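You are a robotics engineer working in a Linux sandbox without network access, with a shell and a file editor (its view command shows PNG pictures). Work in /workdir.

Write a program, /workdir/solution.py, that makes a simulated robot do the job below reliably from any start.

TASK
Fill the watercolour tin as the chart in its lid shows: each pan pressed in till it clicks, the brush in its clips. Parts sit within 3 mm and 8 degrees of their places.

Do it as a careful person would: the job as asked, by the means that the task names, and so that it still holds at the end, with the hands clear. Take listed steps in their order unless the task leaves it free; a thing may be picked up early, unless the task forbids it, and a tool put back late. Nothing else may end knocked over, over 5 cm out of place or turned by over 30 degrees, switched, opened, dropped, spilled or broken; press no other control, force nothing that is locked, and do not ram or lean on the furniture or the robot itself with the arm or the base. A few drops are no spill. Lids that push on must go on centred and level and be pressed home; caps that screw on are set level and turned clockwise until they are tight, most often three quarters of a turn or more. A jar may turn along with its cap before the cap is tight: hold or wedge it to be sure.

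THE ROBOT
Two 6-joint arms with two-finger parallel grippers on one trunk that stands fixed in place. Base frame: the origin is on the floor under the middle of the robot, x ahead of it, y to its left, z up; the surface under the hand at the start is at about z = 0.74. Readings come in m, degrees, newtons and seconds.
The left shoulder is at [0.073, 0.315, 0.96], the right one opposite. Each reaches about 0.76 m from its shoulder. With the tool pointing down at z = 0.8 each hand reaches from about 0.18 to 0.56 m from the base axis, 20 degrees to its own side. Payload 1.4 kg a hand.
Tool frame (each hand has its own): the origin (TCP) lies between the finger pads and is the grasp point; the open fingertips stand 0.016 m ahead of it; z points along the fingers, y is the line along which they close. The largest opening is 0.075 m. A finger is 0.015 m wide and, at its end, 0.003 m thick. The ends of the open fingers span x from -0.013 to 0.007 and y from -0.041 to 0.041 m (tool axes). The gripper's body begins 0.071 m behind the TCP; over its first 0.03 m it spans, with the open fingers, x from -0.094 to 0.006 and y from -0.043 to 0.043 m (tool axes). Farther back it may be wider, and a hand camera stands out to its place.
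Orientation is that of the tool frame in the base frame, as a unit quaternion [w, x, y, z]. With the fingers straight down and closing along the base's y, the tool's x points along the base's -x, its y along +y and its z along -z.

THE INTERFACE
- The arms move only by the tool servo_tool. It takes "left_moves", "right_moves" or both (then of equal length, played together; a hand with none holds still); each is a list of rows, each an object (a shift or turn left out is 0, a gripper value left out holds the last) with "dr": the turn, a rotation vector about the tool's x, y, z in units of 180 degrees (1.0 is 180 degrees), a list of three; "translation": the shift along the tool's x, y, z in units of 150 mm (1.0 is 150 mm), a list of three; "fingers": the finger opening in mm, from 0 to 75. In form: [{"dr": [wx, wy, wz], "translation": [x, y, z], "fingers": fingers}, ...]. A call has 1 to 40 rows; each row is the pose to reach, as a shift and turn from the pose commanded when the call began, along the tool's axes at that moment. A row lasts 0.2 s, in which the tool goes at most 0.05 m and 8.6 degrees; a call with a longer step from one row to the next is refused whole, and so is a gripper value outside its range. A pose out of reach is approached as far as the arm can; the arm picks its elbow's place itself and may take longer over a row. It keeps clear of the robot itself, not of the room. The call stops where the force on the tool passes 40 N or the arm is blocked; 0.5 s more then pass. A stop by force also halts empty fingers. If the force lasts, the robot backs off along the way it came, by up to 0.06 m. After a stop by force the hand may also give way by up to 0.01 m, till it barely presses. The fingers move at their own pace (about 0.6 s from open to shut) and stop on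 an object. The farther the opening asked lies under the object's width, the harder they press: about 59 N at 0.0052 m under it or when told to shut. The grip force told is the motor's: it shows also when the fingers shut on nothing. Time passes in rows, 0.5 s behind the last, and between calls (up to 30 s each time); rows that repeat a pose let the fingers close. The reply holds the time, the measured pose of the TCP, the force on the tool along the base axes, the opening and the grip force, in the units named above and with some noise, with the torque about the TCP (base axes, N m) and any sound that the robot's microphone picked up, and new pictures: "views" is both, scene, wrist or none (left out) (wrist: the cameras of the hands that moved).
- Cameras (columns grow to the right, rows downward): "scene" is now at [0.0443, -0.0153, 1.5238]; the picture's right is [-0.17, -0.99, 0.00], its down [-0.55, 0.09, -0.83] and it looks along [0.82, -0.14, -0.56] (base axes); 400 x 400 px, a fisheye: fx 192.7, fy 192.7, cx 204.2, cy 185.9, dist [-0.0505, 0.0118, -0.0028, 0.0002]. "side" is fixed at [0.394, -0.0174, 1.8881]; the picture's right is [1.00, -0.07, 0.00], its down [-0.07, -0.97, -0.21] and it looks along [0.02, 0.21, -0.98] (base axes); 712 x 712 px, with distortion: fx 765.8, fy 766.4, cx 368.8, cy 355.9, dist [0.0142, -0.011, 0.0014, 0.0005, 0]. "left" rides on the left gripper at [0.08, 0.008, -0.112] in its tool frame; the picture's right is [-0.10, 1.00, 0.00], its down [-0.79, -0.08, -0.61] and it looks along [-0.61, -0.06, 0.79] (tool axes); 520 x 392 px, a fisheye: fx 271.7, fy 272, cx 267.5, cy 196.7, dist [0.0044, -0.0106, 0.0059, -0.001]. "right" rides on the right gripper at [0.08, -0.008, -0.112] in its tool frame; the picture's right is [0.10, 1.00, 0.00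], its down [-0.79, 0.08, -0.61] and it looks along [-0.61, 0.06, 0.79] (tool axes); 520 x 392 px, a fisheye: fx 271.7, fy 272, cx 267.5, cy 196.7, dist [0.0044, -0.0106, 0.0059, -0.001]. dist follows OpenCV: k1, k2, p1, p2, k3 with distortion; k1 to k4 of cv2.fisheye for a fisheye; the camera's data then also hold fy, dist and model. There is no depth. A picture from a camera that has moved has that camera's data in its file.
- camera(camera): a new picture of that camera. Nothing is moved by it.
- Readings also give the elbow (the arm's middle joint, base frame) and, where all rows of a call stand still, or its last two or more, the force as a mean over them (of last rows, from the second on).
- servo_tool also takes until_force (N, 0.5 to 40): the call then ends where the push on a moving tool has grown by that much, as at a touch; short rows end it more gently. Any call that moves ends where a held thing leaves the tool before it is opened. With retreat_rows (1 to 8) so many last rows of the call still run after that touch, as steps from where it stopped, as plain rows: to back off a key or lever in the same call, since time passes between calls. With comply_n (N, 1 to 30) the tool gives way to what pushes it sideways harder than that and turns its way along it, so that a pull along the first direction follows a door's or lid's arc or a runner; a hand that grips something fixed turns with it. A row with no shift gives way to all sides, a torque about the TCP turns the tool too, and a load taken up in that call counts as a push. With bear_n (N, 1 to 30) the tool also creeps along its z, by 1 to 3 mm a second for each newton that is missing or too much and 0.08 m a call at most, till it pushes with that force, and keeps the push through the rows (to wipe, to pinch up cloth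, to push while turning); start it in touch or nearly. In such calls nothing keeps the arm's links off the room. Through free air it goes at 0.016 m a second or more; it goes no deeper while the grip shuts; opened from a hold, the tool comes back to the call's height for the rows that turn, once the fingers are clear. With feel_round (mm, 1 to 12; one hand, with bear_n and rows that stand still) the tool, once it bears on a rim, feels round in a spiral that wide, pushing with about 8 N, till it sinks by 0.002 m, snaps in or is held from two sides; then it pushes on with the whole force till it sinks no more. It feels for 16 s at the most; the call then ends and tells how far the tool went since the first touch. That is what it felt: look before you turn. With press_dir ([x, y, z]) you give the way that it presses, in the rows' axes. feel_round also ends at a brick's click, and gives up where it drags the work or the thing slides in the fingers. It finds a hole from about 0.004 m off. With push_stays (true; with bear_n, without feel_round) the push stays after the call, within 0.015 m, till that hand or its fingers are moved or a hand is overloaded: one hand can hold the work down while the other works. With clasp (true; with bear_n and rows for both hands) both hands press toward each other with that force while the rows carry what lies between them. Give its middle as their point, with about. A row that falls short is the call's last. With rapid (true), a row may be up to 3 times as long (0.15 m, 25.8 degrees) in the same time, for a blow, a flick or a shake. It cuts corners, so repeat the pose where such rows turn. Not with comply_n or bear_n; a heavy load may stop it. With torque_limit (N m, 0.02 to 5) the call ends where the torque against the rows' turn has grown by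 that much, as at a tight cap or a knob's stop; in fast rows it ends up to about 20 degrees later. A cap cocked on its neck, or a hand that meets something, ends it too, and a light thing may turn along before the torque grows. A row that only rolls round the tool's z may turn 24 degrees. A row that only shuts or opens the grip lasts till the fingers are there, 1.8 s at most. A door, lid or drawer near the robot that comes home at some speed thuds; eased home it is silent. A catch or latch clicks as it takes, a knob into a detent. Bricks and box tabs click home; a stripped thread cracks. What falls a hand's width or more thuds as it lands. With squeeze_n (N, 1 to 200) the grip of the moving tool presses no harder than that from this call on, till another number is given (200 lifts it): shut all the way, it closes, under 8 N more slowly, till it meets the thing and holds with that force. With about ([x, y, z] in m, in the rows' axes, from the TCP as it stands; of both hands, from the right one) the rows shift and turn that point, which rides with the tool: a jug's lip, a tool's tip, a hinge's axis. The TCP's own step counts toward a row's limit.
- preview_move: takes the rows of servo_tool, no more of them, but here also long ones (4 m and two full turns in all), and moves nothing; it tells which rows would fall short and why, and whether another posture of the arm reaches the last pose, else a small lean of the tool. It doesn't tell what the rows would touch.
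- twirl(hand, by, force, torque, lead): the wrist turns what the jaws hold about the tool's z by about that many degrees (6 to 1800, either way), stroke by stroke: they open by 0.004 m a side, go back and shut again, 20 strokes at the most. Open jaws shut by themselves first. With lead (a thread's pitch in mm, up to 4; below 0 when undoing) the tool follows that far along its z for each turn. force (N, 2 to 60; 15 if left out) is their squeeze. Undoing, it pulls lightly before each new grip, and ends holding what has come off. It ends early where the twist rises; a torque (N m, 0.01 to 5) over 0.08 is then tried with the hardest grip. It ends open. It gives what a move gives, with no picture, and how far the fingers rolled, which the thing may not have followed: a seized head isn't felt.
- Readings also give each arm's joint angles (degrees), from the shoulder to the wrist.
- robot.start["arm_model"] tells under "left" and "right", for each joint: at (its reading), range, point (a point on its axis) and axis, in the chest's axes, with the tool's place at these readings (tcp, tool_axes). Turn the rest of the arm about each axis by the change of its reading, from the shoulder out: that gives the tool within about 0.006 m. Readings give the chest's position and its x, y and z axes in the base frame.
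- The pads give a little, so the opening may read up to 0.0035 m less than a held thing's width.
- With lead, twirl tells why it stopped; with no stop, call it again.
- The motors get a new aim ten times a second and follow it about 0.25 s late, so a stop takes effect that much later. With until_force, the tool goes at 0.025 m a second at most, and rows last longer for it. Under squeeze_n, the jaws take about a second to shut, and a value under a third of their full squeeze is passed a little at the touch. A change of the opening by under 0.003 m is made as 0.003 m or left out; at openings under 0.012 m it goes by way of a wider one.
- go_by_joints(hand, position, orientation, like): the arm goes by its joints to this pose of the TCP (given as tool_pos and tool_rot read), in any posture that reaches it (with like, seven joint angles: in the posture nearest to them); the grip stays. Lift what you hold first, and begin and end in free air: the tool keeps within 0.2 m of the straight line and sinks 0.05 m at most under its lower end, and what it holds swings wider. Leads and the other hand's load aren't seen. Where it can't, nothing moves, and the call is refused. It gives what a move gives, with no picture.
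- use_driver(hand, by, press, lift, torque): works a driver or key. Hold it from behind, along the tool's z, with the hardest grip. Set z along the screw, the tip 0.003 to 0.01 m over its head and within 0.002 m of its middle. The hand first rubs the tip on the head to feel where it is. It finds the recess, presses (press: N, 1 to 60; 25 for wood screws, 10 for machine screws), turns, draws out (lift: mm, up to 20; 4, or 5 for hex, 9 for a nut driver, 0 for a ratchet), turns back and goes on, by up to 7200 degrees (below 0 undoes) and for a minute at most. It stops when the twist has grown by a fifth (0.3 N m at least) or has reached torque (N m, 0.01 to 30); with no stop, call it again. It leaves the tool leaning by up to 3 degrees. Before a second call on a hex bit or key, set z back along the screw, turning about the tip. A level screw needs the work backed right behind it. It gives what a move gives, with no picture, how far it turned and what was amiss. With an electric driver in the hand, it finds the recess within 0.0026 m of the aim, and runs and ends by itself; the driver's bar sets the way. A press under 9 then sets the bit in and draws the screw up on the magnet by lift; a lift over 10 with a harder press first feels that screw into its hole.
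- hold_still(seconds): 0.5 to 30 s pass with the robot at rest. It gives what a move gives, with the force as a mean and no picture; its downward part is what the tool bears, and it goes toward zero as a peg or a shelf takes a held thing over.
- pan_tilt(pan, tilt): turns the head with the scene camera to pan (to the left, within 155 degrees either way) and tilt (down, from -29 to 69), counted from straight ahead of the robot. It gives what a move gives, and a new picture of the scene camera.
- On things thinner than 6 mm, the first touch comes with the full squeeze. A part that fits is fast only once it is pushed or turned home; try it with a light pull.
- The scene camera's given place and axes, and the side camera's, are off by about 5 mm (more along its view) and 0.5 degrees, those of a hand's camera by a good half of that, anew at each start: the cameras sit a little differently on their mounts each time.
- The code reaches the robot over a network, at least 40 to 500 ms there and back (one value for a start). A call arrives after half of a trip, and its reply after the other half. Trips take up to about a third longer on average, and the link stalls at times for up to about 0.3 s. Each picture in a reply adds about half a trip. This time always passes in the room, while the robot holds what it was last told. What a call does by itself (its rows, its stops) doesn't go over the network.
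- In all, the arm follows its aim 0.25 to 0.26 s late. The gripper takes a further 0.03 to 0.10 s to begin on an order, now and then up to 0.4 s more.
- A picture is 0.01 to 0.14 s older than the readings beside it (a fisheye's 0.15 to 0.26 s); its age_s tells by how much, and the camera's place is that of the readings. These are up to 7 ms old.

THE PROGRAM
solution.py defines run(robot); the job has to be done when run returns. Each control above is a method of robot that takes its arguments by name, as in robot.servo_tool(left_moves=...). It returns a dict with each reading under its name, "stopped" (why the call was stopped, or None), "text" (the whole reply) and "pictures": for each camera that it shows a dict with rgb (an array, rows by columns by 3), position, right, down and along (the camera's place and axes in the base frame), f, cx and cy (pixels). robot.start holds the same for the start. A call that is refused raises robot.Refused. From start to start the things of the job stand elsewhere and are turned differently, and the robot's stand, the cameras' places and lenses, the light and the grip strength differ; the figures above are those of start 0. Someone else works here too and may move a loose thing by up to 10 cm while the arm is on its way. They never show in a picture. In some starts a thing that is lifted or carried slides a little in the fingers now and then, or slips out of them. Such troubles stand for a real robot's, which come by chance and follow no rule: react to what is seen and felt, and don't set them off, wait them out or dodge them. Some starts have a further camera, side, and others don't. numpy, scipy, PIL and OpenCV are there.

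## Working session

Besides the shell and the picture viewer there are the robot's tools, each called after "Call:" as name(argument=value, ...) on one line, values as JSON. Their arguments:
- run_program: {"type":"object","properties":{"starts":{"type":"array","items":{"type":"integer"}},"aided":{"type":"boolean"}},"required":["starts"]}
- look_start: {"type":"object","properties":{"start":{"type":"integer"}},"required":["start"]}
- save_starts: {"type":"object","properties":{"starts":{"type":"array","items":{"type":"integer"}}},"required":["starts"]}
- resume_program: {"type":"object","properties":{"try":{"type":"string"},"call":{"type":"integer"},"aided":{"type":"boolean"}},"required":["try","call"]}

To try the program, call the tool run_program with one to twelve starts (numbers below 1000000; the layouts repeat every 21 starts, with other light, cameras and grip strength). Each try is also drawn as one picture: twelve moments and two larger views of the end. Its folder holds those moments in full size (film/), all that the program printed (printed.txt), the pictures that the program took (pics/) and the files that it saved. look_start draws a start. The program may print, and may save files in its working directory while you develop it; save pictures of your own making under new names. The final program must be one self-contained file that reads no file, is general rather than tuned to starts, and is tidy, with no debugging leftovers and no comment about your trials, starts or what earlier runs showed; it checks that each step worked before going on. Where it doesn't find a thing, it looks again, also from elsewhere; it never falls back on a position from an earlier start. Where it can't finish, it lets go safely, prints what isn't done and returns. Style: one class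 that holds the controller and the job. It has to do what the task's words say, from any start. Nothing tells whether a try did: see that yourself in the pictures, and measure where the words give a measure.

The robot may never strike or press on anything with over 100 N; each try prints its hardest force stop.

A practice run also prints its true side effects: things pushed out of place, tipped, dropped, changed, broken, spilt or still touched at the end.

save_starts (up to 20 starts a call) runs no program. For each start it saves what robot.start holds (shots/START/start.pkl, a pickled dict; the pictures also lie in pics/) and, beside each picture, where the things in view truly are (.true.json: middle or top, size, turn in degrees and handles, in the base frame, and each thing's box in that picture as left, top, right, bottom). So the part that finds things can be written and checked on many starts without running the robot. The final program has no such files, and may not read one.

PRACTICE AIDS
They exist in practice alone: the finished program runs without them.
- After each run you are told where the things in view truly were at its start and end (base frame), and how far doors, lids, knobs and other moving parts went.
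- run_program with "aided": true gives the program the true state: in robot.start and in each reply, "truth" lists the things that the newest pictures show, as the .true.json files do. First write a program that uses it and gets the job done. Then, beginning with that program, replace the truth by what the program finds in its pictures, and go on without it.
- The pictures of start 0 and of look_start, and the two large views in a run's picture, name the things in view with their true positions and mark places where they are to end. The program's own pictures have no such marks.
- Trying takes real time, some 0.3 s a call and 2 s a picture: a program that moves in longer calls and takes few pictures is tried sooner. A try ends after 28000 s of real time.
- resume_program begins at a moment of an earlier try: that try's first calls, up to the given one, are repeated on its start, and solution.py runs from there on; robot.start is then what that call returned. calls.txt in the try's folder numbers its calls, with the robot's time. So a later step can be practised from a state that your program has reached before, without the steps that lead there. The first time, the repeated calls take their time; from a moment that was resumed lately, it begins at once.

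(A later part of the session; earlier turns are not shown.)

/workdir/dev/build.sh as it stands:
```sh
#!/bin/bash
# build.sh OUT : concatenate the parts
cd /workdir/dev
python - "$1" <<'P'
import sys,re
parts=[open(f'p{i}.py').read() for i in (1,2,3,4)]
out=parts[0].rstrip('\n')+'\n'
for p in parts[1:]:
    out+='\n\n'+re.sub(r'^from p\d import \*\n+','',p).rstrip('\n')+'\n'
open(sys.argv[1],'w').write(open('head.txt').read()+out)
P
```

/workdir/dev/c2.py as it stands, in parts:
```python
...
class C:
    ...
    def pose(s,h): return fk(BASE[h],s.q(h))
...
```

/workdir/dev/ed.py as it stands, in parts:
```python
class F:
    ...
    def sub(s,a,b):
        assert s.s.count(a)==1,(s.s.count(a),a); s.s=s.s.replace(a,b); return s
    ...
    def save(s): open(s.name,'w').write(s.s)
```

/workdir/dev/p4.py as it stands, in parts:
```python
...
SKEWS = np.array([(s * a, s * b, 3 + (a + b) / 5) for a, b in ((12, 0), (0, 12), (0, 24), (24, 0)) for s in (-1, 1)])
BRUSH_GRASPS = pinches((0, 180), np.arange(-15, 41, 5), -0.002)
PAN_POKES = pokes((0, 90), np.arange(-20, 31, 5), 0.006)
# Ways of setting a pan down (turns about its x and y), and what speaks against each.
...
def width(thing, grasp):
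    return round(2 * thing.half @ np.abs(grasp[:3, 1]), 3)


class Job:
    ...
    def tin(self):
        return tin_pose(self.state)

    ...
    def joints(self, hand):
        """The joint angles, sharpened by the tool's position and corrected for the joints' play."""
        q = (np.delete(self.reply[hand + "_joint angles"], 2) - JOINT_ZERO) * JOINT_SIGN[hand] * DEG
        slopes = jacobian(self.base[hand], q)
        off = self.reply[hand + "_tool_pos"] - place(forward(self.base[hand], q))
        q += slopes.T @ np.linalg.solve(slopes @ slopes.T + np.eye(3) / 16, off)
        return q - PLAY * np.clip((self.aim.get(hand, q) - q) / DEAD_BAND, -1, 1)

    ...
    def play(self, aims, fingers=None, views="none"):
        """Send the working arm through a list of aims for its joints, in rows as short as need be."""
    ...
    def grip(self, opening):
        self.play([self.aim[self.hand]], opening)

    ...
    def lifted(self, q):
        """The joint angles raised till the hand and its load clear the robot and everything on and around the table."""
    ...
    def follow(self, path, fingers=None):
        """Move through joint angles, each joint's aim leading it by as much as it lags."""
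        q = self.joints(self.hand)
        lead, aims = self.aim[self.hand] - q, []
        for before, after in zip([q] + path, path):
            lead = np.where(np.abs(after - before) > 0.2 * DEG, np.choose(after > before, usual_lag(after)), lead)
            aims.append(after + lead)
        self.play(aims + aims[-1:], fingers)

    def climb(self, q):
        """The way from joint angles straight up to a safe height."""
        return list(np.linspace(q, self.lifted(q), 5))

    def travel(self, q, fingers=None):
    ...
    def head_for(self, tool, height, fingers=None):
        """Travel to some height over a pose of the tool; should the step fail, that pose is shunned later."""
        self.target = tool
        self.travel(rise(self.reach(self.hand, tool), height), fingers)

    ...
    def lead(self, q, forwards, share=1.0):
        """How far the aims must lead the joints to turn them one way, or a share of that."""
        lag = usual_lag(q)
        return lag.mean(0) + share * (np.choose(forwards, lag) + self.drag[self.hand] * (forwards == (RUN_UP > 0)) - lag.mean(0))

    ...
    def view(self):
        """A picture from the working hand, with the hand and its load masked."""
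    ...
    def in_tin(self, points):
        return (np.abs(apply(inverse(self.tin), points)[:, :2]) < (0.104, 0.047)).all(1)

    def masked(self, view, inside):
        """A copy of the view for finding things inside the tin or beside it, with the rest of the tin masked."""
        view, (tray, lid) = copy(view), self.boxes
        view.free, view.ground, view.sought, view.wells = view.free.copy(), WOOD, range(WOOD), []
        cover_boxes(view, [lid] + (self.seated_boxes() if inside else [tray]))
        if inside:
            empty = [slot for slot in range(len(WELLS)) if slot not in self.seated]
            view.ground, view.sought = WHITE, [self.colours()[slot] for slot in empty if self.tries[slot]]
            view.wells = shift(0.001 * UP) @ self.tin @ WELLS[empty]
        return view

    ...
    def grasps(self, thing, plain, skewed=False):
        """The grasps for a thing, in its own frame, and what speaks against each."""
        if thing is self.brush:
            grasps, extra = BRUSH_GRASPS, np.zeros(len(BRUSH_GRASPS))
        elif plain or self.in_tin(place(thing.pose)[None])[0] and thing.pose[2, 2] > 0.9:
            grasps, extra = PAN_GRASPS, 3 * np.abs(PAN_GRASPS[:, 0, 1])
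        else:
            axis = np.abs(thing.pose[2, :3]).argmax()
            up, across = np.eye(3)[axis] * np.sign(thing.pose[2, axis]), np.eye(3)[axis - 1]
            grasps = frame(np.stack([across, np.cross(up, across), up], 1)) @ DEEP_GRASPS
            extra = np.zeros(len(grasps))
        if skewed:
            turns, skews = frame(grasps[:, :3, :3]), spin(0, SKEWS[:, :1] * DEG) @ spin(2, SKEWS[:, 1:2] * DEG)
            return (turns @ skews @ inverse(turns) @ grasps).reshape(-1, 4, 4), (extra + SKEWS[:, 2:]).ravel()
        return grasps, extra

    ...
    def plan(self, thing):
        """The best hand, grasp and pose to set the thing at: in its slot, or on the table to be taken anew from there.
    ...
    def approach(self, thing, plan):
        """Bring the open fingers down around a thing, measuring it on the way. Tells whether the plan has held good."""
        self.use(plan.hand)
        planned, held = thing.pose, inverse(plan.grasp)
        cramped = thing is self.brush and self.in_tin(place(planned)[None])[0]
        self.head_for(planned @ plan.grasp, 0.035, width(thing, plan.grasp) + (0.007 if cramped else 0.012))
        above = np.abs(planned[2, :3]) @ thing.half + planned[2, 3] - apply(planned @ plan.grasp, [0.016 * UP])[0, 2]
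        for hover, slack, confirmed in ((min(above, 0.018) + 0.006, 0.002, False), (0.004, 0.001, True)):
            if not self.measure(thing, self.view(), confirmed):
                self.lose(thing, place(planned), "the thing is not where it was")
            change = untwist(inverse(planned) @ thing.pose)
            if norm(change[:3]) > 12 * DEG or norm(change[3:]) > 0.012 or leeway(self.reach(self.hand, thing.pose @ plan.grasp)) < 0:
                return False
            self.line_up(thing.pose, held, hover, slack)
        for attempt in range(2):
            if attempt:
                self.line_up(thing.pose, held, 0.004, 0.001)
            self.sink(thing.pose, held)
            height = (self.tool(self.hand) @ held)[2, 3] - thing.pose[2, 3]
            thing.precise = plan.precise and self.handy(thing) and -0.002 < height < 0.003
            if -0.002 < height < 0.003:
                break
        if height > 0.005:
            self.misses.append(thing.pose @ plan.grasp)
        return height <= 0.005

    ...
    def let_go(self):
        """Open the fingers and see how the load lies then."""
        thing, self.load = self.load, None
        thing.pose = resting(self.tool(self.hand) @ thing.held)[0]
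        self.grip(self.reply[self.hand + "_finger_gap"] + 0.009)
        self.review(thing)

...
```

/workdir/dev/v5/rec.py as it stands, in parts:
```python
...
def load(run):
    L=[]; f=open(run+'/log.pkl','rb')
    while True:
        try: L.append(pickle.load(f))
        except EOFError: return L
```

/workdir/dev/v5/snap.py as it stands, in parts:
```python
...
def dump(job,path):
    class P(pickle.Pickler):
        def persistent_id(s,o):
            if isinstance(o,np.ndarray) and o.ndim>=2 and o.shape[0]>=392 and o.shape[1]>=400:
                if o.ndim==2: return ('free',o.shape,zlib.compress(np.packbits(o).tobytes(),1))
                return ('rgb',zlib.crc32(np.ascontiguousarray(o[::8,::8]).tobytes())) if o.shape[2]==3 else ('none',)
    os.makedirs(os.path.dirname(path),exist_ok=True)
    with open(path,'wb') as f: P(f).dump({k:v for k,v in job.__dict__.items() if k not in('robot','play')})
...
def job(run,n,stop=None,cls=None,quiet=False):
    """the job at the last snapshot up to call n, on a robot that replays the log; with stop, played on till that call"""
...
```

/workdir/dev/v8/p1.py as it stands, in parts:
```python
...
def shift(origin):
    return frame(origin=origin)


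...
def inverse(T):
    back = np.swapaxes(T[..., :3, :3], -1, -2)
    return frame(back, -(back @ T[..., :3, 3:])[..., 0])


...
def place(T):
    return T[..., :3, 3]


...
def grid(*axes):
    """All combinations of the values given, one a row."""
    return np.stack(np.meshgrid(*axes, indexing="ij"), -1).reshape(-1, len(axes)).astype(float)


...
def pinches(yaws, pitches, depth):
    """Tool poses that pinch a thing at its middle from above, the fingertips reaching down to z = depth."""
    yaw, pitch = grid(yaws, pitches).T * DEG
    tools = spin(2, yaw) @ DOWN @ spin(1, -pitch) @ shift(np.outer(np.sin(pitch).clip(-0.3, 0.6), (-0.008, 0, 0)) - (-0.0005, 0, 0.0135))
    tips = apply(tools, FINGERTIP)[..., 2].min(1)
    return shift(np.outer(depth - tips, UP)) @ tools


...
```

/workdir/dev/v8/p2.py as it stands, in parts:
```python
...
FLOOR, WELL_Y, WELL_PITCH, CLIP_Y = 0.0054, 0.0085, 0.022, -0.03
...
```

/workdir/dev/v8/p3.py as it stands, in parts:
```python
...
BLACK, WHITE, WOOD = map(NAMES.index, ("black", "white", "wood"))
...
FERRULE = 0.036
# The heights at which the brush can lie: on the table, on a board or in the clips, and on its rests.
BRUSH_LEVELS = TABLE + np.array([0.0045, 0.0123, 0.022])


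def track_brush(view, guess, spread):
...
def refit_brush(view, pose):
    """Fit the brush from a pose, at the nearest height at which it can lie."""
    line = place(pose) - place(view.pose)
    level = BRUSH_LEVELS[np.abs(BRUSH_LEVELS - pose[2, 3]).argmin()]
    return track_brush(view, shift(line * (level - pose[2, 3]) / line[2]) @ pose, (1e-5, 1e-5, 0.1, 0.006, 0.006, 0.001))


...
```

```bash
cd /workdir/dev; cp p4.py v8/p4_046.py; ./build.sh v8/solution_046.py; n=$(grep -n "HANDLE travel" ../runs/046_start318/dbg.txt | head -1 | cut -d: -f2 | awk '{print $1}'); ./lg.sh 046_start318 $n 9999 "settle|RECOVER" | cut -c1-150 | head -120
```

```text
405   DONE umber pan true [ 0.1 -1.   0. ] yaw 0 tilt 0
405 HANDLE travel brush t=998 err [ 1.2 -0.2 -0.3] tilt 0/2
411   plan right stop 9.9 pitch -15 w 9 up 1.00 [ 57.  43.  12. -50. -10.  60.]
413   meas True err [-1.9 -0.5 -0.3] tilt 0/2 
414   line 11 n1 [-0.8 -0.3] z 11.1 [ 0.6  0.7 -0.2]
415   meas True err [-1.9 -0.5 -0.3] tilt 0/2 
416   line 4 n1 [ 0.1 -0.6] z 3.5 [ 0.6  0.7 -0.1]
417   sink n1 [ 1.7 -0.4  1.3] 
418   held [-2.7 -0.  15.6] gap 0.0064 True
418   plan right stop 9.6 pitch -16 w 9 up 1.00 [ 58.  44.  12. -49. -11.  60.]
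422   load [-3.1  0.2 15. ] turn [-0.   0.6  0.1] true [-4.6  0.1 16.3] tilt 15/25
422   plan right stop 9.4 pitch -15 w 9 up 1.00 [ 57.  43.  12. -50. -10.  60.]
424   line 8 n1 [0.7 1.8] z 7.1 [-1.4 -0.2  0.1]
429   sink n5 [-0.4 -0.3  1.2] true [-101.2  253.4   -8. ] yaw 19 tilt 21
434   clips 46 1 [ -8.9 -11.3   0. ] true [-101.8  255.6   -8. ] yaw 19 tilt 67
434   review err [-0.7 -1.4  0.6] tilt 0/67 False
434   left travel brush true [-101.8  255.6   -8. ] yaw 19 tilt 67
434 HANDLE travel brush t=1068 err [-0.7 -1.4  0.6] tilt 0/67
436   clips 48 1 [ -9.2 -11.4   0. ] true [-101.8  255.6   -8. ] yaw 19 tilt 67
436   plan left final 5.6 pitch 15 w 9 up 1.00 [-22.  71. -50. -27. -13. -59.]
440   meas True err [-0.7 -1.4  0.6] tilt 0/67 
441   line 11 n1 [-0.6  0.1] z 10.9 [ 0.   0.3 -0.1]
442   meas True err [-0.7 -1.4  0.6] tilt 0/67 
443   line 4 n1 [0.8 0.3] z 4.6 [-0.1  0.3  0.1]
444   sink n1 [ 1.8 -1.1  1.5] 
445   held [ 4.2 -0.  16.1] gap 0.0061 True
445   plan left final 3.6 pitch 15 w 9 up 1.00 [-22.  72. -51. -27. -13. -59.]
449   load [ 2.8 -0.1 16.6] turn [-0.   0.1 -0.1] true [ 4.2 -2.4 16.5] tilt 13/74
449   plan left final 3.5 pitch 15 w 9 up 1.00 [-22.  71. -51. -27. -13. -59.]
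451   load [ 3.2 -0.2 16. ] turn [-0.   0.4 -0.1] true [ 4.5  0.2 16.5] tilt 2/67
452   line 16 n1 [1.6 0.1] z 16.8 [-0.1  0.5  0. ]
453   load [ 3.1 -0.  16.2] turn [-0.   0.3 -0.1] true [ 4.2 -1.3 16.7] tilt 1/65
457   line 8 n4 [0.5 0.1] z 10.1 [-0.   0.3 -0. ]
458   load [ 3.1  0.1 16.2] turn [-0.   0.2 -0. ] true [ 5.1 -0.2 16.5] tilt 0/65
461   line 8 n3 [0.4 0.1] z 8.6 [ 0.4  0.3 -0.1]
462   sink n1 [-1.1  0.7  0.9] true [1.3 0.2 1. ] yaw 0 tilt 63
463    F [-2.9, 1.8, 8.4] press 0.7651 true [1.3 0.2 1. ] yaw 0 tilt 63
464    F [-4.0, 1.0, 13.6] press 0.7643 true [1.3 0.2 0. ] yaw 0 tilt 63
465    F [6.5, -3.4, 3.3] press 0.7662 true [1.5 1.2 1. ] yaw 0 tilt 63
466   load [ 3.  -0.1 16.3] turn [-0.   0.2 -0.1] true [ 4.7 -0.5 15.8] tilt 1/63
466   heldclips 13 1 [0.5 0.4 0. ] true [1.5 1.2 1. ] yaw 0 tilt 63
471   clips 5 1 [ 0.6 -1.7  0. ] true [ 2.8 13.1 -3. ] yaw 0 tilt 157
471   review err [-0.5  0.2  2.6] tilt 0/157 False
471   left travel brush true [ 2.8 13.1 -3. ] yaw 0 tilt 157
471 HANDLE travel brush t=1156 err [-0.5  0.2  2.6] tilt 0/157
473   clips 4 1 [ 0.4 -1.3  0. ] true [ 2.8 13.1 -3. ] yaw 0 tilt 157
473   plan left stop 24.5 pitch 27 w 57 up 1.00 [-36.  31.  33. -81. -25. -29.]
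475   meas True err [0.3 0.4 3.1] tilt 0/157 
476   line 9 n1 [ 1.5 -0.9] z 11.4 [-1.   1.1 -0.1]
477   meas True err [0.3 1.2 3.7] tilt 0/157 
478   line 4 n1 [-0.1 -0.9] z 5.3 [-0.5  0.7  0. ]
482   sink n4 [ 1.3 -1.   1.8] 
483 A step failed: the fingers do not hold the thing
487   tin moved [-6.7 -4.2  0. ]
487   stock [424.8 166.  981.9] []
489   stock [463.6  60.5 997. ] []
489 HANDLE travel brush t=1198 err [-0.1 -1.9  2.3] tilt 0/157
491   clips 7 1 [ 0.6 -2.6  0. ] true [ 2.3 12.1 -3. ] yaw -1 tilt 157
491   plan left stop 28.4 pitch 27 w 57 up 1.00 [-36.  31.  33. -81. -25. -30.]
493   meas True err [0.3 0.7 2.9] tilt 0/157 
494   line 9 n1 [-1.6  0. ] z 12.0 [-0.7 -0.  -0.2]
495   meas True err [0.2 1.5 3.4] tilt 0/157 
496   line 4 n1 [-0.6  0.2] z 2.9 [-0.5 -0.6 -0.1]
501   sink n5 [ 0.8 -0.   2.1] 
502 A step failed: the fingers do not hold the thing
506   tin moved [-7.7 -3.9  0. ]
506   stock [420.  162.7 981.7] []
508   stock [468.   52.5 999. ] []
510   stock [540.9 194.4 999.3] []
512   stock [431.1 143.4 975.2] []
514   stock [314.1 156.3 978.1] []
516   stock [445.9 265.9 992. ] []
518   stock [349.1 260.1 998.3] []
520   stock [455.6  39.2 996.7] []
522   stock [ 538.5  178.4 1001.7] []
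522 HANDLE travel brush t=1288 err [ 1.8 -0.7  2.7] tilt 0/169
524   clips 14 1 [ 0.1 -3.1 -0. ] true [ 2.2 13.1 -3. ] yaw -2 tilt 169
524   plan left stop 30.6 pitch 27 w 57 up 1.00 [-36.  31.  33. -81. -24. -29.]
526   meas True err [ 1.  -0.3  3.1] tilt 0/169 
527   line 9 n1 [0.8 0.2] z 11.6 [-0.3  0.7  0.1]
528   meas True err [1.1 0.4 3.3] tilt 0/169 
529   line 4 n1 [ 0.9 -0.6] z 4.7 [-0.2  0.6  0.2]
534   sink n5 [ 2.3 -0.3  2. ] 
535 A step failed: the fingers do not hold the thing
539   tin moved [-6.2 -3.4  0. ]
539   stock [413.3 159.7 981.7] []
541   stock [459.3  48.4 997.1] []
541 HANDLE travel brush t=1331 err [ 2.7 -1.2 -3.7] tilt 0/157
543   clips 12 2 [ 4.4  6.6 -0. ] true [ 1.3 13.3 -3. ] yaw -2 tilt 157
543 A step failed: there is no way to take the thing to its place
545 HANDLE travel brush t=1342 err [ 2.7 -1.2 -3.7] tilt 0/157
547   clips 9 1 [ 4.9 -2.1  0. ] true [ 1.3 13.3 -3. ] yaw -2 tilt 157
547 A step failed: there is no way to take the thing to its place
549 HANDLE travel brush t=1351 err [ 2.7 -1.2 -3.7] tilt 0/157
551   clips 11 2 [-3.8 -7.3  0. ] true [ 1.3 13.3 -3. ] yaw -2 tilt 157
551 A step failed: there is no way to take the thing to its place
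553 HANDLE travel brush t=1360 err [ 2.7 -1.2 -3.7] tilt 0/157
555   clips 5 2 [3.8 1.2 0. ] true [ 1.3 13.3 -3. ] yaw -2 tilt 157
555 A step failed: there is no way to take the thing to its place
557 HANDLE travel brush t=1370 err [ 2.7 -1.2 -3.7] tilt 0/157
559   clips 7 1 [-0.9 -1.7  0. ] true [ 1.3 13.3 -3. ] yaw -2 tilt 157
559 A step failed: there is no way to take the thing to its place
561 HANDLE travel brush t=1379 err [ 2.7 -1.2 -3.7] tilt 0/157
563   clips 14 1 [-4.2 -7.2  0. ] true [ 1.3 13.3 -3. ] yaw -2 tilt 157
563 A step failed: there is no way to take the thing to its place
565 HANDLE travel brush t=1387 err [ 2.7 -1.2 -3.7] tilt 0/157
567   clips 13 2 [ 3.7  6.9 -0. ] true [ 1.3 13.3 -3. ] yaw -2 tilt 157
567 A step failed: there is no way to take the thing to its place
569 HANDLE travel brush t=1398 err [ 2.7 -1.2 -3.7] tilt 0/157
571   clips 7 1 [ 3.3 -2.7 -0. ] true [ 1.3 13.3 -3. ] yaw -2 tilt 157
571 A step failed: there is no way to take the thing to its place
573 HANDLE travel brush t=1406 err [ 2.7 -1.2 -3.7] tilt 0/157
575   clips 15 1 [-4.3 -7.8  0. ] true [ 1.3 13.3 -3. ] yaw -2 tilt 157
575 A step failed: there is no way to take the thing to its place
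577 HANDLE travel brush t=1415 err [ 2.7 -1.2 -3.7] tilt 0/157
579   clips 16 1 [ 0.6  5.7 -0. ] true [ 1.3 13.3 -3. ] yaw -2 tilt 157
579 A step failed: there is no way to take the thing to its place
581 HANDLE travel brush t=1425 err [ 2.7 -1.2 -3.7] tilt 0/157
583   clips 8 0 [-0.1 -2.6  0. ] true [ 1.3 13.3 -3. ] yaw -2 tilt 157
583 A step failed: there is no way to take the thing to its place
```

```bash
cd /workdir/dev; cat rec.py; cat tr2.py; cat show.py; python tr2.py 046_start318 462 472 8
```

```text
import pickle,cv2,numpy as np,copy,time
def pack(r):
    r=dict(r); P={}
    for k,p in (r.get('pictures') or {}).items():
        p=dict(p); p['png']=cv2.imencode('.png',p.pop('rgb'),[cv2.IMWRITE_PNG_COMPRESSION,1])[1]; P[k]=p
    r['pictures']=P; return r
def unpack(r):
    r=dict(r); r['pictures']={k:dict(p,rgb=cv2.imdecode(p['png'],1)) for k,p in r['pictures'].items()}; return r
class Rec:
    def __init__(s,robot,strip=False):
        s.r=robot; s.Refused=robot.Refused; s.f=open('log.pkl','wb'); s.n=0; s.strip=strip; s.note={}; s.hook=None
        pickle.dump(('start',{},pack(robot.start),{}),s.f); s.start=robot.start; s.last=robot.start
    def __getattr__(s,name):
        def call(**kw):
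            try: r=getattr(s.r,name)(**kw)
            except s.Refused as e:
                pickle.dump((name,kw,{'refused':str(e),'pictures':{}},{}),s.f); s.n+=1; raise
            s.n+=1; s.last=r; pickle.dump((name,kw,pack(r),s.hook() if s.hook else {}),s.f); s.f.flush(); return r
        return call
def load(run):
    L=[]; f=open(run+'/log.pkl','rb')
    while True:
        try: L.append(pickle.load(f))
        except EOFError: return L
import sys,rec,numpy as np
from p4 import *
PN=[n+' pan' for n in 'gamboge cadmium crimson mauve cobalt viridian umber lampblack'.split()]
L=rec.load('/workdir/runs/'+sys.argv[1]); T={}; last=None
for n,e in enumerate(L):
    if 'refused' in e[2]: continue
    T.update({t['name']:t for t in e[2].get('truth',[])}); w=T.get('watercolour tin')
    if not w or not int(sys.argv[2])<=n<=int(sys.argv[3]): continue
    TT=shift([*w['centre'][:2],TABLE])@spin(2,w['yaw']*DEG); s=[]
    for k in map(int,sys.argv[4:]):
        t=T[PN[k]]; o=apply(inverse(TT@GOALS[k]),[t['centre']])[0]*1e3; s.append('%d:%.0f,%.0f,%.0f t%d'%(k,*o,t['tilt']))
    s=' | '.join(s)
    if s!=last or e[2].get('heard'): print(n,s,e[2].get('heard') or '')
    last=s
import sys; sys.path.insert(0,'/workdir/dev')
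import rec,cv2,numpy as np
def pic(L,n):
    while not L[n][2]['pictures']: n-=1
    r=rec.unpack(L[n][2]); return next(iter(r['pictures'].values()))['rgb']
def sheet(ims,cols,name='m1.png'):
    while len(ims)%cols: ims.append(np.zeros_like(ims[0]))
    cv2.imwrite('/workdir/dev/'+name,np.vstack([np.hstack(ims[i:i+cols]) for i in range(0,len(ims),cols)])[...,::-1])
if __name__=='__main__':
    L=rec.load('/workdir/runs/'+sys.argv[1]); ims=[]; mode=sys.argv[2]
    for n in map(int,sys.argv[3:]):
        im=pic(L,n)
        if mode=='z': im=cv2.resize(im[110:280,170:370],None,fx=2,fy=2,interpolation=cv2.INTER_CUBIC)
        else: im=cv2.resize(im,(520,392))
        im=np.ascontiguousarray(im); cv2.putText(im,str(n),(3,14),0,.5,(255,0,255),1); ims.append(im)
    sheet(ims,3)Traceback (most recent call last):
  File "/workdir/dev/tr2.py", line 11, in <module>
    t=T[PN[k]]; o=apply(inverse(TT@GOALS[k]),[t['centre']])[0]*1e3; s.append('%d:%.0f,%.0f,%.0f t%d'%(k,*o,t['tilt']))
        ~~^^^
IndexError: list index out of range
```

```bash
cd /workdir/dev; sed -i "s/'gamboge cadmium crimson mauve cobalt viridian umber lampblack'.split()\]/'gamboge cadmium crimson mauve cobalt viridian umber lampblack'.split()]+['travel brush']/" tr2.py; python tr2.py 046_start318 462 472 8; python - <<'P'
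import rec,numpy as np
from p4 import *
np.set_printoptions(suppress=True,linewidth=200,precision=2)
L=rec.load('/workdir/runs/046_start318')
for n in range(461,472):
    e=L[n]; r=e[2]; h=e[3]['hand']; q=(np.delete(r[h+'_joint angles'],2)-JOINT_ZERO)*JOINT_SIGN[h]
    print(n,e[0],len(e[1].get(h+'_moves',[])),'q',q,'lead',e[3]['qc'][h]/DEG-q,np.array(r[h+'_tool_pos'])*1e3,r[h+'_finger_gap'],r.get('heard'))
P
python show.py 046_start318 f 458 466 471
```

```text
462 8:1,0,1 t63 
464 8:1,0,0 t63 
465 8:2,1,1 t63 
467 8:2,1,1 t68 
468 8:3,13,-3 t157 
461 servo_tool 14 q [-21.9  72.3 -53.8 -24.6 -13.7 -59.7] lead [ 0.09 -1.97  0.58 -0.67  0.76 -0.36] [548.  100.9 774.2] 0.0061 None
462 servo_tool 13 q [-21.9  72.7 -52.9 -25.1 -13.8 -59.7] lead [ 0.09 -0.27 -0.32 -0.6   0.53 -0.36] [544.5 102.3 766.4] 0.0061 None
463 servo_tool 5 q [-21.9  72.6 -52.5 -25.3 -13.7 -59.7] lead [ 0.09  2.21 -1.17  0.16  0.43 -0.36] [543.9 102.9 765.1] 0.0061 None
464 servo_tool 5 q [-21.9  72.8 -52.6 -25.1 -13.7 -59.7] lead [ 0.09  4.17  0.01 -0.03  0.54 -0.42] [543.3 103.3 764.3] 0.0061 None
465 servo_tool 6 q [-22.   72.8 -53.  -25.  -13.8 -59.6] lead [ 0.19  5.98  1.31 -0.11  0.73 -0.57] [544.2 101.6 766.2] 0.0061 None
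466 servo_tool 1 q [-21.9  72.8 -53.1 -25.  -13.8 -59.6] lead [-0.03 -0.07  0.46 -0.1  -0.01 -0.05] [544.3 101.7 766.2] 0.0061 None
467 servo_tool 1 q [-21.9  72.7 -51.9 -25.3 -13.8 -59.6] lead [-0.03  0.03 -0.74  0.2  -0.01 -0.05] [540.2 103.3 761.8] 0.015 None
468 servo_tool 6 q [-21.9  57.7 -52.  -10.2 -13.9 -59.7] lead [ -0.03  15.03  -0.64 -14.9    0.09   0.05] [513.5 114.7 890.9] 0.015 None
469 go_by_joints 0 q [-21.9  57.7 -51.9 -10.1 -13.8 -59.7] lead [-0.03 -1.9  -0.74  0.8  -0.01  0.05] [512.8 115.2 890.6] 0.015 None
470 servo_tool 10 q [-26.9  58.  -51.  -13.9   0.3 -58.5] lead [  5.04  -0.27  -0.97   3.6  -14.21  -1.2 ] [523.4 107.4 888.8] 0.0749 None
471 servo_tool 1 q [-27.   58.  -51.  -13.9   0.3 -58.5] lead [-0.26  1.09  1.28 -1.34  1.08  0.68] [523.4 107.3 888.7] 0.0749 None
```

View /workdir/dev/m1.png

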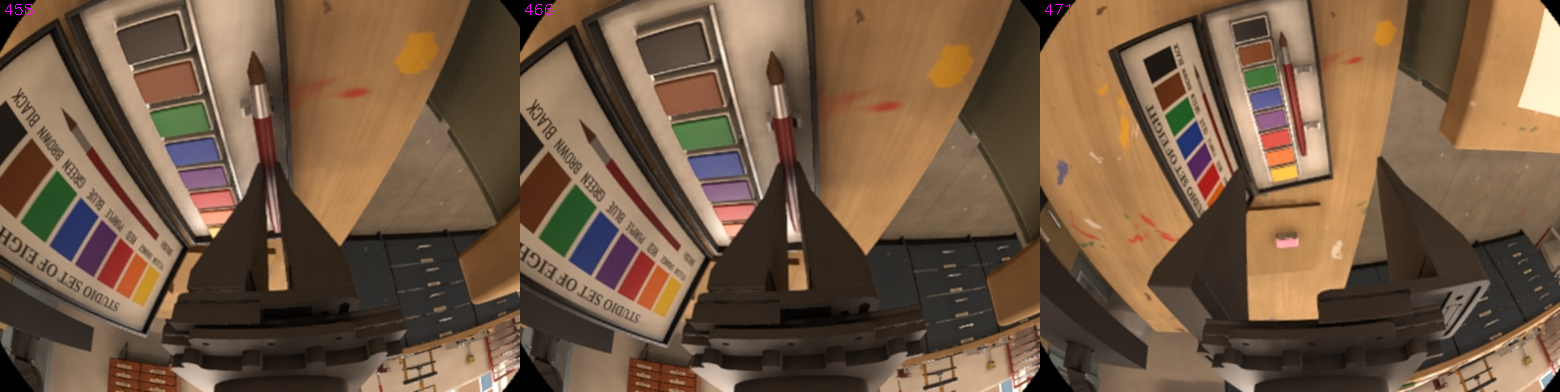

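```bash
cd /workdir/dev; cat > g1.py <<'P'
import rec,numpy as np,glob,pickle,sys
from p4 import *
out=[]
for run in sorted(glob.glob('/workdir/runs/%s_start*'%sys.argv[1])):
    L=rec.load(run); prev=None
    for n in range(2,len(L)-1):
        e=L[n]; r=e[2]
        if 'refused' in r or 'refused' in L[n-1][2] or not L[n+1][3]: continue
        h=e[3]['hand']
        if not h or h not in L[n+1][3]['qc'] or h not in e[3]['qc']: continue
        Q=lambda r:(np.delete(r[h+'_joint angles'],2)-JOINT_ZERO)*JOINT_SIGN[h]
        out.append(dict(run=run[-3:],n=n,name=e[0],h=h,q0=Q(L[n-1][2]),q1=Q(r),a0=e[3]['qc'][h]/DEG,a1=L[n+1][3]['qc'][h]/DEG,tag=e[3]['tag'],F=r[h+'_contact_force'],p0=np.array(L[n-1][2][h+'_tool_pos']),p1=np.array(r[h+'_tool_pos']),g0=L[n-1][2][h+'_finger_gap'],g1=r[h+'_finger_gap'],load=e[3]['held'] is not None,slot=e[3]['slot'],ptag=L[n-1][3]['tag'],rows=len(e[1].get(h+'_moves',[]))))
pickle.dump(out,open('g1.pkl','wb'))
P
python g1.py 046; cat > g2.py <<'P'
import pickle,numpy as np
np.set_printoptions(suppress=True,linewidth=200,precision=2)
D=pickle.load(open('g1.pkl','rb'))
S=[d for d in D if d['name']=='servo_tool' and d['tag']!='press']
for j in (2,1):
  for sgn in (1,-1):
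    print('joint',j,'dir',sgn)
    for lo,hi in ((-65,-52),(-52,-45),(-45,-35),(-35,-20),(-20,0),(0,20),(20,60)):
        x=np.array([d['a1'][j]-d['q1'][j] for d in S if lo<=d['q1'][2]<hi and sgn*(d['q1'][j]-d['q0'][j])>2 and d['p1'][2]>0.78])
        if len(x): print('  ',lo,hi,len(x),np.percentile(x,[5,25,50,75,95]))
print('opening')
for lo,hi in ((-65,-52),(-52,-45),(-45,-35),(-35,-20),(-20,0),(0,20),(20,60)):
    x=np.array([np.r_[(d['p1']-d['p0'])[2]*1e3,np.hypot(*(d['p1']-d['p0'])[:2])*1e3] for d in S if lo<=d['q1'][2]<hi and d['rows']==1 and 0.006<d['g1']-d['g0']<0.012])
    if len(x): print('  ',lo,hi,len(x),np.percentile(x[:,0],[0,10,50,90]),np.percentile(x[:,1],[50,90,100]))
P
python g2.py
```

```text
joint 2 dir 1
   -65 -52 2 [-3.36 -2.97 -2.49 -2.01 -1.62]
   -52 -45 18 [-0.79 -0.48  0.31  0.76  1.35]
   -45 -35 92 [-0.76 -0.04  0.44  0.76  1.31]
   -35 -20 102 [-0.42  0.01  0.3   0.66  1.12]
   -20 0 129 [-0.22  0.21  0.44  0.77  1.28]
   0 20 200 [0.06 0.47 0.77 0.96 1.35]
   20 60 90 [0.13 0.42 0.59 0.79 1.09]
joint 2 dir -1
   -65 -52 84 [-2.2  -1.34 -0.7   0.06  1.74]
   -52 -45 104 [-2.21 -1.44 -1.07 -0.49  0.17]
   -45 -35 130 [-2.12 -1.62 -1.22 -0.84 -0.21]
   -35 -20 46 [-2.04 -1.58 -1.23 -0.87 -0.21]
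   -20 0 48 [-1.68 -1.49 -1.25 -1.05 -0.62]
   0 20 68 [-1.57 -1.33 -1.15 -0.95 -0.52]
   20 60 10 [-1.41 -1.26 -1.17 -1.1  -0.79]
joint 1 dir 1
   -65 -52 89 [0.08 0.95 1.36 1.77 2.33]
   -52 -45 117 [0.65 1.14 1.52 1.86 2.24]
   -45 -35 194 [0.5  1.3  1.57 1.75 2.12]
   -35 -20 101 [0.53 1.16 1.45 1.67 2.  ]
   -20 0 87 [0.51 0.68 1.33 1.48 1.73]
   0 20 91 [0.49 0.92 1.09 1.3  1.47]
   20 60 46 [0.45 0.84 0.99 1.11 1.39]
joint 1 dir -1
   -65 -52 16 [-2.92 -1.95 -1.7  -0.98 -0.31]
   -52 -45 32 [-2.69 -2.4  -1.96 -1.59 -1.22]
   -45 -35 84 [-2.74 -2.25 -1.99 -1.69 -1.22]
   -35 -20 115 [-2.46 -2.09 -1.73 -1.37  1.09]
   -20 0 158 [-2.29 -1.92 -1.61 -1.34  1.51]
   0 20 239 [-1.91 -1.58 -1.34 -1.07  1.09]
   20 60 87 [-1.65 -1.3  -0.92 -0.67  0.96]
opening
   -65 -52 7 [-2.7 -2.4 -1.8  2.2] [1.73 2.54 3.04]
   -52 -45 8 [-4.4  -2.44  0.05  0.26] [0.57 2.92 4.4 ]
   -45 -35 32 [-1.7  -0.65  0.1   0.4 ] [0.46 1.34 1.94]
   -35 -20 37 [-1.9  -0.24  0.1   0.5 ] [0.32 0.93 4.2 ]
   -20 0 33 [-1.1  -0.1   0.1   0.38] [0.32 0.76 1.  ]
   0 20 24 [-1.6  -1.14 -0.1   0.  ] [0.33 0.79 1.49]
   20 60 28 [-2.7  -1.03 -0.1   0.49] [0.3  0.86 2.73]
```

```bash
cd /workdir/dev; cat > g3.py <<'P'
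import pickle,numpy as np,collections
np.set_printoptions(suppress=True,linewidth=200,precision=2)
D=pickle.load(open('g1.pkl','rb'))
seg=0; since=0; rows=0; R=[]
for d in D:
    if d['name']=='go_by_joints': seg+=1; since=0; rows=0; continue
    since+=1; rows+=d['rows']
    if d['name']!='servo_tool' or d['tag']=='press': continue
    mv=d['q1'][2]-d['q0'][2]
    if abs(mv)>2 and d['p1'][2]>0.78 and d['q1'][2]<-30:
        res=d['a1'][2]-d['q1'][2]-(0.55 if mv>0 else -1.15)
        R.append((int(d['run']),d['h']=='left',seg,since,res,res*np.pi/180*264*np.sin(np.radians(d['q1'][2]+76.2)/2),mv,d['q1'][2],d['n']))
R=np.array(R)
for s in (1,2,3,4): 
    k=R[:,3]==s if s<4 else R[:,3]>=4; print(s,k.sum(),R[k,5].mean().round(2),R[k,5].std().round(2))
for r in np.unique(R[:,0]):
    print(r,*['%d: %.2f %.2f |'%(k.sum(),R[k,5].mean(),R[k,5].std()) for h in (0,1) for k in [(R[:,0]==r)&(R[:,1]==h)] if k.any()])
print(R[R[:,0]==318][:,1:])
P
python g3.py; python - <<'P'
import rec
L=rec.load('/workdir/runs/046_start318'); print(L[469][2]['text'][:600])
P
```

```text
1 243 0.0 0.93
2 0 nan nan
3 110 -0.43 0.82
4 132 0.25 1.03
301.0 17: -0.11 0.91 | 21: 0.27 1.07 |
305.0 15: 0.03 0.60 | 26: 0.05 0.51 |
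306.0 6: 0.35 0.83 | 11: -0.24 0.61 |
310.0 15: 0.05 0.78 | 28: 0.03 0.78 |
311.0 16: 0.02 1.04 | 14: -0.11 0.74 |
312.0 34: -0.18 1.52 | 26: 0.01 1.16 |
313.0 21: -0.13 0.66 | 18: -0.22 0.69 |
314.0 21: 0.07 0.58 | 19: 0.03 1.02 |
315.0 19: 0.32 0.82 | 36: -0.22 0.91 |
316.0 27: -0.32 1.43 | 10: 0.10 0.89 |
317.0 18: -0.18 0.81 | 15: 0.02 1.25 |
318.0 12: 0.05 0.79 | 40: 0.08 0.80 |
[[  0.   444.     6.     0.66   0.69 -61.6  -49.8   17.  ]
 [  0.   444.     8.     0.4    0.5    5.   -44.8   19.  ]
 [  0.   444.    12.    -0.6   -0.7  -31.3  -46.8   23.  ]
 [  0.   444.    20.     0.45   0.35 -59.8  -56.7   31.  ]
 [  1.   445.     1.     0.4    0.5  -56.4  -45.3   35.  ]
 [  1.   445.     3.    -0.23  -0.32   4.1  -41.2   37.  ]
 [  1.   445.     7.     1.3    1.56 -59.8  -46.    41.  ]
 [  1.   445.     9.     0.08   0.11   4.3  -41.8   43.  ]
 [  1.   445.    15.     1.19   1.14 -51.2  -52.2   49.  ]
 [  1.   446.     1.    -0.58  -0.87 -52.1  -38.2   62.  ]
 [  1.   446.     3.    -0.22  -0.2  -15.6  -53.8   64.  ]
 [  1.   447.     1.     0.07   0.11  18.4  -35.    85.  ]
 [  1.   448.     1.     0.53   0.61 -35.3  -47.3   96.  ]
 [  1.   448.     3.    -0.58  -0.86   8.9  -38.4   98.  ]
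 [  1.   450.     1.    -0.64  -0.93 -55.9  -39.3  124.  ]
 [  1.   450.     3.    -0.25  -0.43   7.5  -31.8  126.  ]
 [  1.   451.     1.     0.18   0.26  -8.6  -40.1  148.  ]
 [  1.   451.     5.     0.96   1.57 -16.   -34.5  152.  ]
 [  1.   454.     1.    -0.24  -0.32 -84.2  -43.1  183.  ]
 [  1.   455.     1.    -0.08  -0.08 -26.2  -49.8  203.  ]
 [  1.   458.     1.    -0.21  -0.3  -69.5  -39.9  242.  ]
 [  0.   460.     1.     0.45   0.59 -56.3  -43.1  262.  ]
 [  0.   461.     1.     0.61   0.67 -23.4  -48.6  274.  ]
 [  0.   461.     3.     0.86   0.84  -3.1  -51.7  276.  ]
 [  0.   461.    16.    -0.83  -0.96   6.3  -47.1  289.  ]
 [  0.   462.     1.     0.57   1.04  17.   -30.1  298.  ]
 [  1.   466.     1.     1.11   1.13 -59.6  -50.7  334.  ]
 [  1.   466.     3.    -0.93  -1.33  10.5  -40.2  336.  ]
 [  0.   468.     1.    -0.18  -0.14 -69.7  -57.1  353.  ]
 [  0.   468.     3.    -0.65  -0.9   15.9  -41.2  355.  ]
 [  0.   468.     5.    -0.86  -1.37   5.6  -35.6  357.  ]
 [  1.   472.     1.    -0.79  -1.31 -34.4  -34.1  392.  ]
 [  1.   478.     1.    -0.06  -0.06 -54.7  -51.7  448.  ]
 [  1.   480.     1.    -1.06  -1.04 -24.9  -51.6  486.  ]
 [  1.   480.     3.     0.01   0.01  12.5  -39.1  488.  ]
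 [  1.   480.     5.     0.37   0.42  -8.   -47.1  490.  ]
 [  1.   481.     1.    -0.22  -0.24 -25.2  -48.5  505.  ]
 [  1.   481.     3.     0.32   0.27  -6.4  -54.9  507.  ]
 [  1.   481.     7.     0.01   0.    -2.2  -57.5  511.  ]
 [  1.   481.    11.     3.     2.31 -54.7  -57.   515.  ]
 [  1.   481.    15.    -0.22  -0.31 -29.1  -40.8  519.  ]
 [  1.   481.    19.    -1.49  -1.38 -11.2  -52.9  523.  ]
 [  1.   482.     1.    -0.31  -0.4  -22.6  -43.4  538.  ]
 [  1.   482.     3.     0.74   0.82  -5.1  -48.5  540.  ]
 [  1.   482.     5.     0.14   0.21   9.1  -39.4  542.  ]
 [  1.   483.     1.     0.69   0.82  -6.6  -46.1  546.  ]
 [  1.   484.     1.     0.55   0.78   5.8  -39.9  550.  ]
 [  1.   486.     1.     0.     0.01  -6.4  -45.4  558.  ]
 [  1.   487.     1.     0.05   0.07   5.8  -39.4  562.  ]
 [  1.   489.     1.     0.24   0.29  -6.3  -45.7  570.  ]
 [  1.   490.     1.    -0.07  -0.1    6.1  -39.3  574.  ]
 [  1.   492.     1.     0.6    0.72  -6.7  -46.   582.  ]]
time: 1153.0
left_tool_pos: [0.5128, 0.1152, 0.8906]
left_tool_rot: [0.074, 0.651, 0.749, -0.102]
left_contact_force: [-1.9, -0.1, -0.1]
left_moment: [0.01, -0.03, 0.06]
left_finger_gap: 0.015
left_finger_force: 0.0
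left_joint angles: [21.9, 57.7, 0.0, 38.1, 79.9, 76.2, -59.7]
left_elbow: [0.286, 0.209, 1.1009]
right_tool_pos: [0.2406, -0.469, 0.9714]
right_tool_rot: [-0.002, 0.365, 0.931, -0.006]
right_contact_force: [0.8, -1.9, 0.8]
right_moment: [-0.01, -0.03, 0.06]
right_finger_gap: 0.0749
right_finger_force: 0.0
right_joint angles: [-42.7, 4.2, 0.0, 102.2, 73.6, 90.7, 0.1]
right_elbow: [0/workdir/dev/g3.py:15: RuntimeWarning: Mean of empty slice.
  k=R[:,3]==s if s<4 else R[:,3]>=4; print(s,k.sum(),R[k,5].mean().round(2),R[k,5].std().round(2))
numpy/_core/_methods.py:144: RuntimeWarning: invalid value encountered in scalar divide
  ret = ret.dtype.type(ret / rcount)
numpy/_core/_methods.py:222: RuntimeWarning: Degrees of freedom <= 0 for slice
  ret = _var(a, axis=axis, dtype=dtype, out=out, ddof=ddof,
numpy/_core/_methods.py:180: RuntimeWarning: invalid value encountered in divide
  arrmean = um.true_divide(arrmean, div, out=arrmean,
numpy/_core/_methods.py:214: RuntimeWarning: invalid value encountered in scalar divide
  ret = ret.dtype.type(ret / rcount)
```

```bash
cd /workdir/dev; python - <<'P'
from ed import F
f=F('p4.py')
f.sub('''BRUSH_GRASPS = pinches((0, 180), np.arange(-15, 41, 5), -0.002)
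''','''BRUSH_GRASPS = (shift(grid([0], (0, -0.003, 0.003, -0.007, 0.007), [0]))[:, None]
                @ pinches((0, 180), np.arange(-15, 41, 5), -0.002)).reshape(-1, 4, 4)
''')
f.sub('''            grasps, extra = BRUSH_GRASPS, np.zeros(len(BRUSH_GRASPS))
        elif plain''','''            return BRUSH_GRASPS, 500 * np.abs(BRUSH_GRASPS[:, 1, 3])
        if plain''')
f.sub('''        cramped = thing is self.brush and self.in_tin(place(planned)[None])[0]
        self.head_for(planned @ plan.grasp, 0.035, width(thing, plan.grasp) + (0.007 if cramped else 0.012))
''','''        self.head_for(planned @ plan.grasp, 0.035, width(thing, plan.grasp) + 0.012)
''')
f.sub('''        """The way from joint angles straight up to a safe height."""
        return list(np.linspace(q, self.lifted(q), 5))
''','''        """The way from joint angles straight up to a safe height, slow while the hand is low."""
        return list(q + np.outer((0, 0.03, 0.06, 0.1, 0.18, 0.38, 0.68, 1), self.lifted(q) - q))
''')
f.sub('''        self.grip(self.reply[self.hand + "_finger_gap"] + 0.009)
''','''        q = self.joints(self.hand)
        self.play([q + self.lead(q, True, 0)])
        self.grip(self.reply[self.hand + "_finger_gap"] + 0.009)
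''')
f.sub('''        view.free, view.ground, view.sought, view.wells = view.free.copy(), WOOD, range(WOOD), []
''','''        view.free, view.tin, view.ground, view.sought, view.wells = view.free.copy(), self.tin, WOOD, range(WOOD), []
''')
f.save()
f=F('p3.py')
f.sub('''# The heights at which the brush can lie: on the table, on a board or in the clips, and on its rests.
BRUSH_LEVELS = TABLE + np.array([0.0045, 0.0123, 0.022])
''','''# The heights at which the brush can lie: on the table, on a board or in the clips, and on its rests.
BRUSH_LEVELS = TABLE + np.array([0.0045, 0.0123, 0.022])
TRAY_LEVEL = TABLE + 0.0088
''')
f.sub('''    level = BRUSH_LEVELS[np.abs(BRUSH_LEVELS - pose[2, 3]).argmin()]
''','''    x, y, _ = place(inverse(view.tin) @ pose)
    in_channel = abs(x) < 0.04 and CLIP_Y + 0.006 < y < WELL_Y - 0.018 and abs(pose[:3, 0] @ view.tin[:3, 1]) < 0.1
    level = TRAY_LEVEL if in_channel else BRUSH_LEVELS[np.abs(BRUSH_LEVELS - pose[2, 3]).argmin()]
''')
f.save()
P
sed -n '/def grasps/,/def stops/p' p4.py; sed -n '/def offers/,/def plan/p' p4.py
python - <<'P'
import snap,time
from p4 import *
j=snap.job('046_start318',471,473,quiet=False)
j.misses=[]
b=j.brush
for y,z in ((-0.017,0.0088),(-0.019,0.0088),(-0.0145,0.0088),(-0.03,0.0123)):
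    b.pose=j.tin@shift((0.003,y,z))
    try: p=j.plan(b); print(y,place(p.grasp)*1e3)
    except RuntimeError as e: print(y,e)
P
```

```text
    def grasps(self, thing, plain, skewed=False):
        """The grasps for a thing, in its own frame, and what speaks against each."""
        if thing is self.brush:
            return BRUSH_GRASPS, 500 * np.abs(BRUSH_GRASPS[:, 1, 3])
        if plain or self.in_tin(place(thing.pose)[None])[0] and thing.pose[2, 2] > 0.9:
            grasps, extra = PAN_GRASPS, 3 * np.abs(PAN_GRASPS[:, 0, 1])
        else:
            axis = np.abs(thing.pose[2, :3]).argmax()
            up, across = np.eye(3)[axis] * np.sign(thing.pose[2, axis]), np.eye(3)[axis - 1]
            grasps = frame(np.stack([across, np.cross(up, across), up], 1)) @ DEEP_GRASPS
            extra = np.zeros(len(grasps))
        if skewed:
            turns, skews = frame(grasps[:, :3, :3]), spin(0, SKEWS[:, :1] * DEG) @ spin(2, SKEWS[:, 1:2] * DEG)
            return (turns @ skews @ inverse(turns) @ grasps).reshape(-1, 4, 4), (extra + SKEWS[:, 2:]).ravel()
        return grasps, extra

    def stops(self, thing, goal):
    def offers(self, thing):
        """For each hand the grasps of a thing where it lies, with their costs; skewed ones only if there is need."""
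        offers = []
        for skewed in (False, True):
            grasps, extra = self.grasps(thing, self.handy(thing), skewed)
            for hand in self.base:
                take = self.rate(hand, thing, thing.pose @ thing.turns, grasps, extra + 0.3 * (hand != self.hand))
                offers.append((hand, thing.turns[take.argmin(0)] @ grasps, take.min(0), self.handy(thing) and not skewed))
            if min(take.min() for _, _, take, _ in offers) < 8:
                break
        return offers

    def plan(self, thing):
471 HANDLE travel brush t=1156 err [-0.5  0.2  2.6] tilt 0/157
473   clips 5 1 [ 0.3 -1.3  0. ] true [ 2.8 13.1 -3. ] yaw 0 tilt 157
473   plan left final 10.0 pitch 15 w 9 up 1.00 [-21.  75. -57. -23. -13. -60.]
473   plan left final 10.2 pitch 15 w 9 up 1.00 [-21.  75. -57. -23. -13. -60.]
-0.017 [ 2.  -7.  15.1]
473   plan left final 9.6 pitch 15 w 9 up 1.00 [-21.  75. -57. -23. -13. -60.]
-0.019 [ 2.  -7.  15.1]
473   plan left final 13.5 pitch 15 w 9 up 1.00 [-21.  75. -57. -23. -13. -60.]
-0.0145 [ 2.  -7.  15.1]
473   plan left final 7.8 pitch 20 w 9 up 1.00 [-21.  65. -37. -36. -17. -60.]
-0.03 [ 2.5  3.  15.3]
```

```bash
cd /workdir/runs; for s in 305 306 310 311 312 317; do echo "== $s"; grep -E "HANDLE|left |fail|DONE|POKE|UNSEAT|heard (thud|pop)" 046_start$s/dbg.txt | awk '/HANDLE/{printf "\n%s %s:", $1,$3; next} /DONE/{printf " DONE"; next} /POKE/{printf " POKE"; next} /UNSEAT/{printf " UNSEAT-%s",$3; next} /heard/{printf " %s",$3; next} /failed/{$1=$2=$3=$4=""; printf " FAIL(%s)", substr($0,5,45); next} /  left /{sub(/.*true /,""); gsub(/ +/," "); printf " left%s",$0}' | grep -v -E "^[0-9]+ [a-z]+: DONE$" | cut -c1-150; done
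```

```text
== 305

48 gamboge: left[-114.9 191.5 -5. ] yaw -88 tilt 0
136 cobalt: left[-200.6 199.2 -5. ] yaw 43 tilt 0
165 cobalt: thud FAIL(stopped in row 6 (left hand): the held thing ) FAIL(the fingers do not hold the thing)
182 cobalt: left[-178.3 -44. -5. ] yaw -76 tilt 0
232 viridian: left[-212.1 2.5 -5. ] yaw -46 tilt 0
285 lampblack: left[-8.2 0.2 3. ] yaw 0 tilt 12
347 lampblack: POKE left[-16.2 -0.6 3. ] yaw 0 tilt 20
365 lampblack: left[-242. -49.7 -5. ] yaw -71 tilt 0
421 cadmium: left[-99.5 -99.6 -5. ] yaw -47 tilt 0
449 cadmium: left[-124.8 1.3 -5. ] yaw -47 tilt 0
547 umber: FAIL(the thing is not where it was)
557 umber: left[-210.2 -100.8 -5. ] yaw -76 tilt 0
== 306

176 mauve: left[ -50.9 -126.4 -5. ] yaw 89 tilt 0
300 viridian: left[-1. -0.5 2. ] yaw 0 tilt 14
355 viridian: POKE left[-2.3 -0.1 2. ] yaw 0 tilt 14
373 viridian: left[ -96.6 -131.8 -5. ] yaw 88 tilt 0
431 lampblack: left[-242.4 -12.6 -5. ] yaw -63 tilt 0
== 310

50 gamboge: FAIL(the thing is not where it was)
56 gamboge: FAIL(the thing is not where it was, or has another)
91 crimson: FAIL(the thing is not where it was, or has another)
97 crimson: left[-184.5 -30.4 -2. ] yaw 73 tilt 90
120 crimson: FAIL(the thing is not where it was)
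130 crimson: left[-183.5 -23.4 -5. ] yaw 74 tilt 0
213 lampblack: left[-3. -0.6 2. ] yaw -4 tilt 15
286 lampblack: POKE FAIL(stopped in row 5 (left hand): the arm was blo)
303 lampblack: FAIL(the thing is not where it was, or has another)
311 lampblack: left[-189. 199.4 -5. ] yaw 45 tilt 0
336 cadmium: left[-115.6 6.1 -5. ] yaw -45 tilt 0
390 mauve: FAIL(the fingers do not hold the thing)
412 mauve: left[-159.5 -4.4 -5. ] yaw -73 tilt 0
473 umber: left[-273.4 -142.5 -5. ] yaw -74 tilt 0
560 lampblack: left[-0.8 -0.2 3. ] yaw -1 tilt 1
638 lampblack: POKE DONE
== 311

112 cobalt: left[-210.4 -232.4 -5. ] yaw -26 tilt 0
269 umber: left[-2.6 -0.4 2. ] yaw 0 tilt 14
346 umber: POKE left[-1.7 -0.9 2. ] yaw 0 tilt 14
367 umber: left[-31.9 208.7 -5. ] yaw 3 tilt 0
== 312

48 gamboge: left[ 221. -108.8 -5. ] yaw 72 tilt 0
150 mauve: FAIL(the thing is not where it was)
192 umber: left[-25.7 276.8 -5. ] yaw -48 tilt 0
253 crimson: UNSEAT-cadmium UNSEAT-mauve pop left[ 1.7 -0.8 3. ] yaw 1 tilt 10
337 crimson: POKE DONE
349 cadmium: POKE DONE
364 mauve: POKE left[ 0.1 -0.6 0. ] yaw 0 tilt 0
385 mauve: POKE left[ 0.1 -0.6 0. ] yaw 0 tilt 0
435 viridian: left[ 47.3 176.2 -5. ] yaw -48 tilt 0
471 viridian: left[ 2. -0. 2.] yaw 0 tilt 14
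532 viridian: POKE left[ 2. -0. 2.] yaw 0 tilt 14
551 viridian: left[ 24.5 278.7 -5. ] yaw -18 tilt 0
581 lampblack: left[ 2.1 -0.9 2. ] yaw 1 tilt 14
649 lampblack: POKE left[ 2.1 -0.9 2. ] yaw 1 tilt 14
668 lampblack: left[ 67.8 -112.7 -5. ] yaw -18 tilt 0
724 mauve:
724 viridian: left[ 0. -0.5 1. ] yaw -1 tilt 0
795 viridian: POKE DONE
== 317

48 gamboge: UNSEAT-gamboge pop left[ 0.8 -0.2 1. ] yaw -1 tilt 0
85 gamboge: POKE DONE
98 crimson: left[207.2 -57.4 -5. ] yaw -44 tilt 0
154 cadmium: left[ 99.4 268.5 -5. ] yaw -44 tilt 0
219 mauve: left[ 61.1 216. -5. ] yaw 47 tilt 0
331 cobalt: left[ 151.3 -170. -5. ] yaw 15 tilt 0
424 lampblack: left[1.4 0.1 2. ] yaw 3 tilt 9
501 lampblack: POKE left[1.4 0.1 2. ] yaw 3 tilt 8
520 lampblack: left[ 83.4 -170.5 -5. ] yaw 49 tilt 0
```

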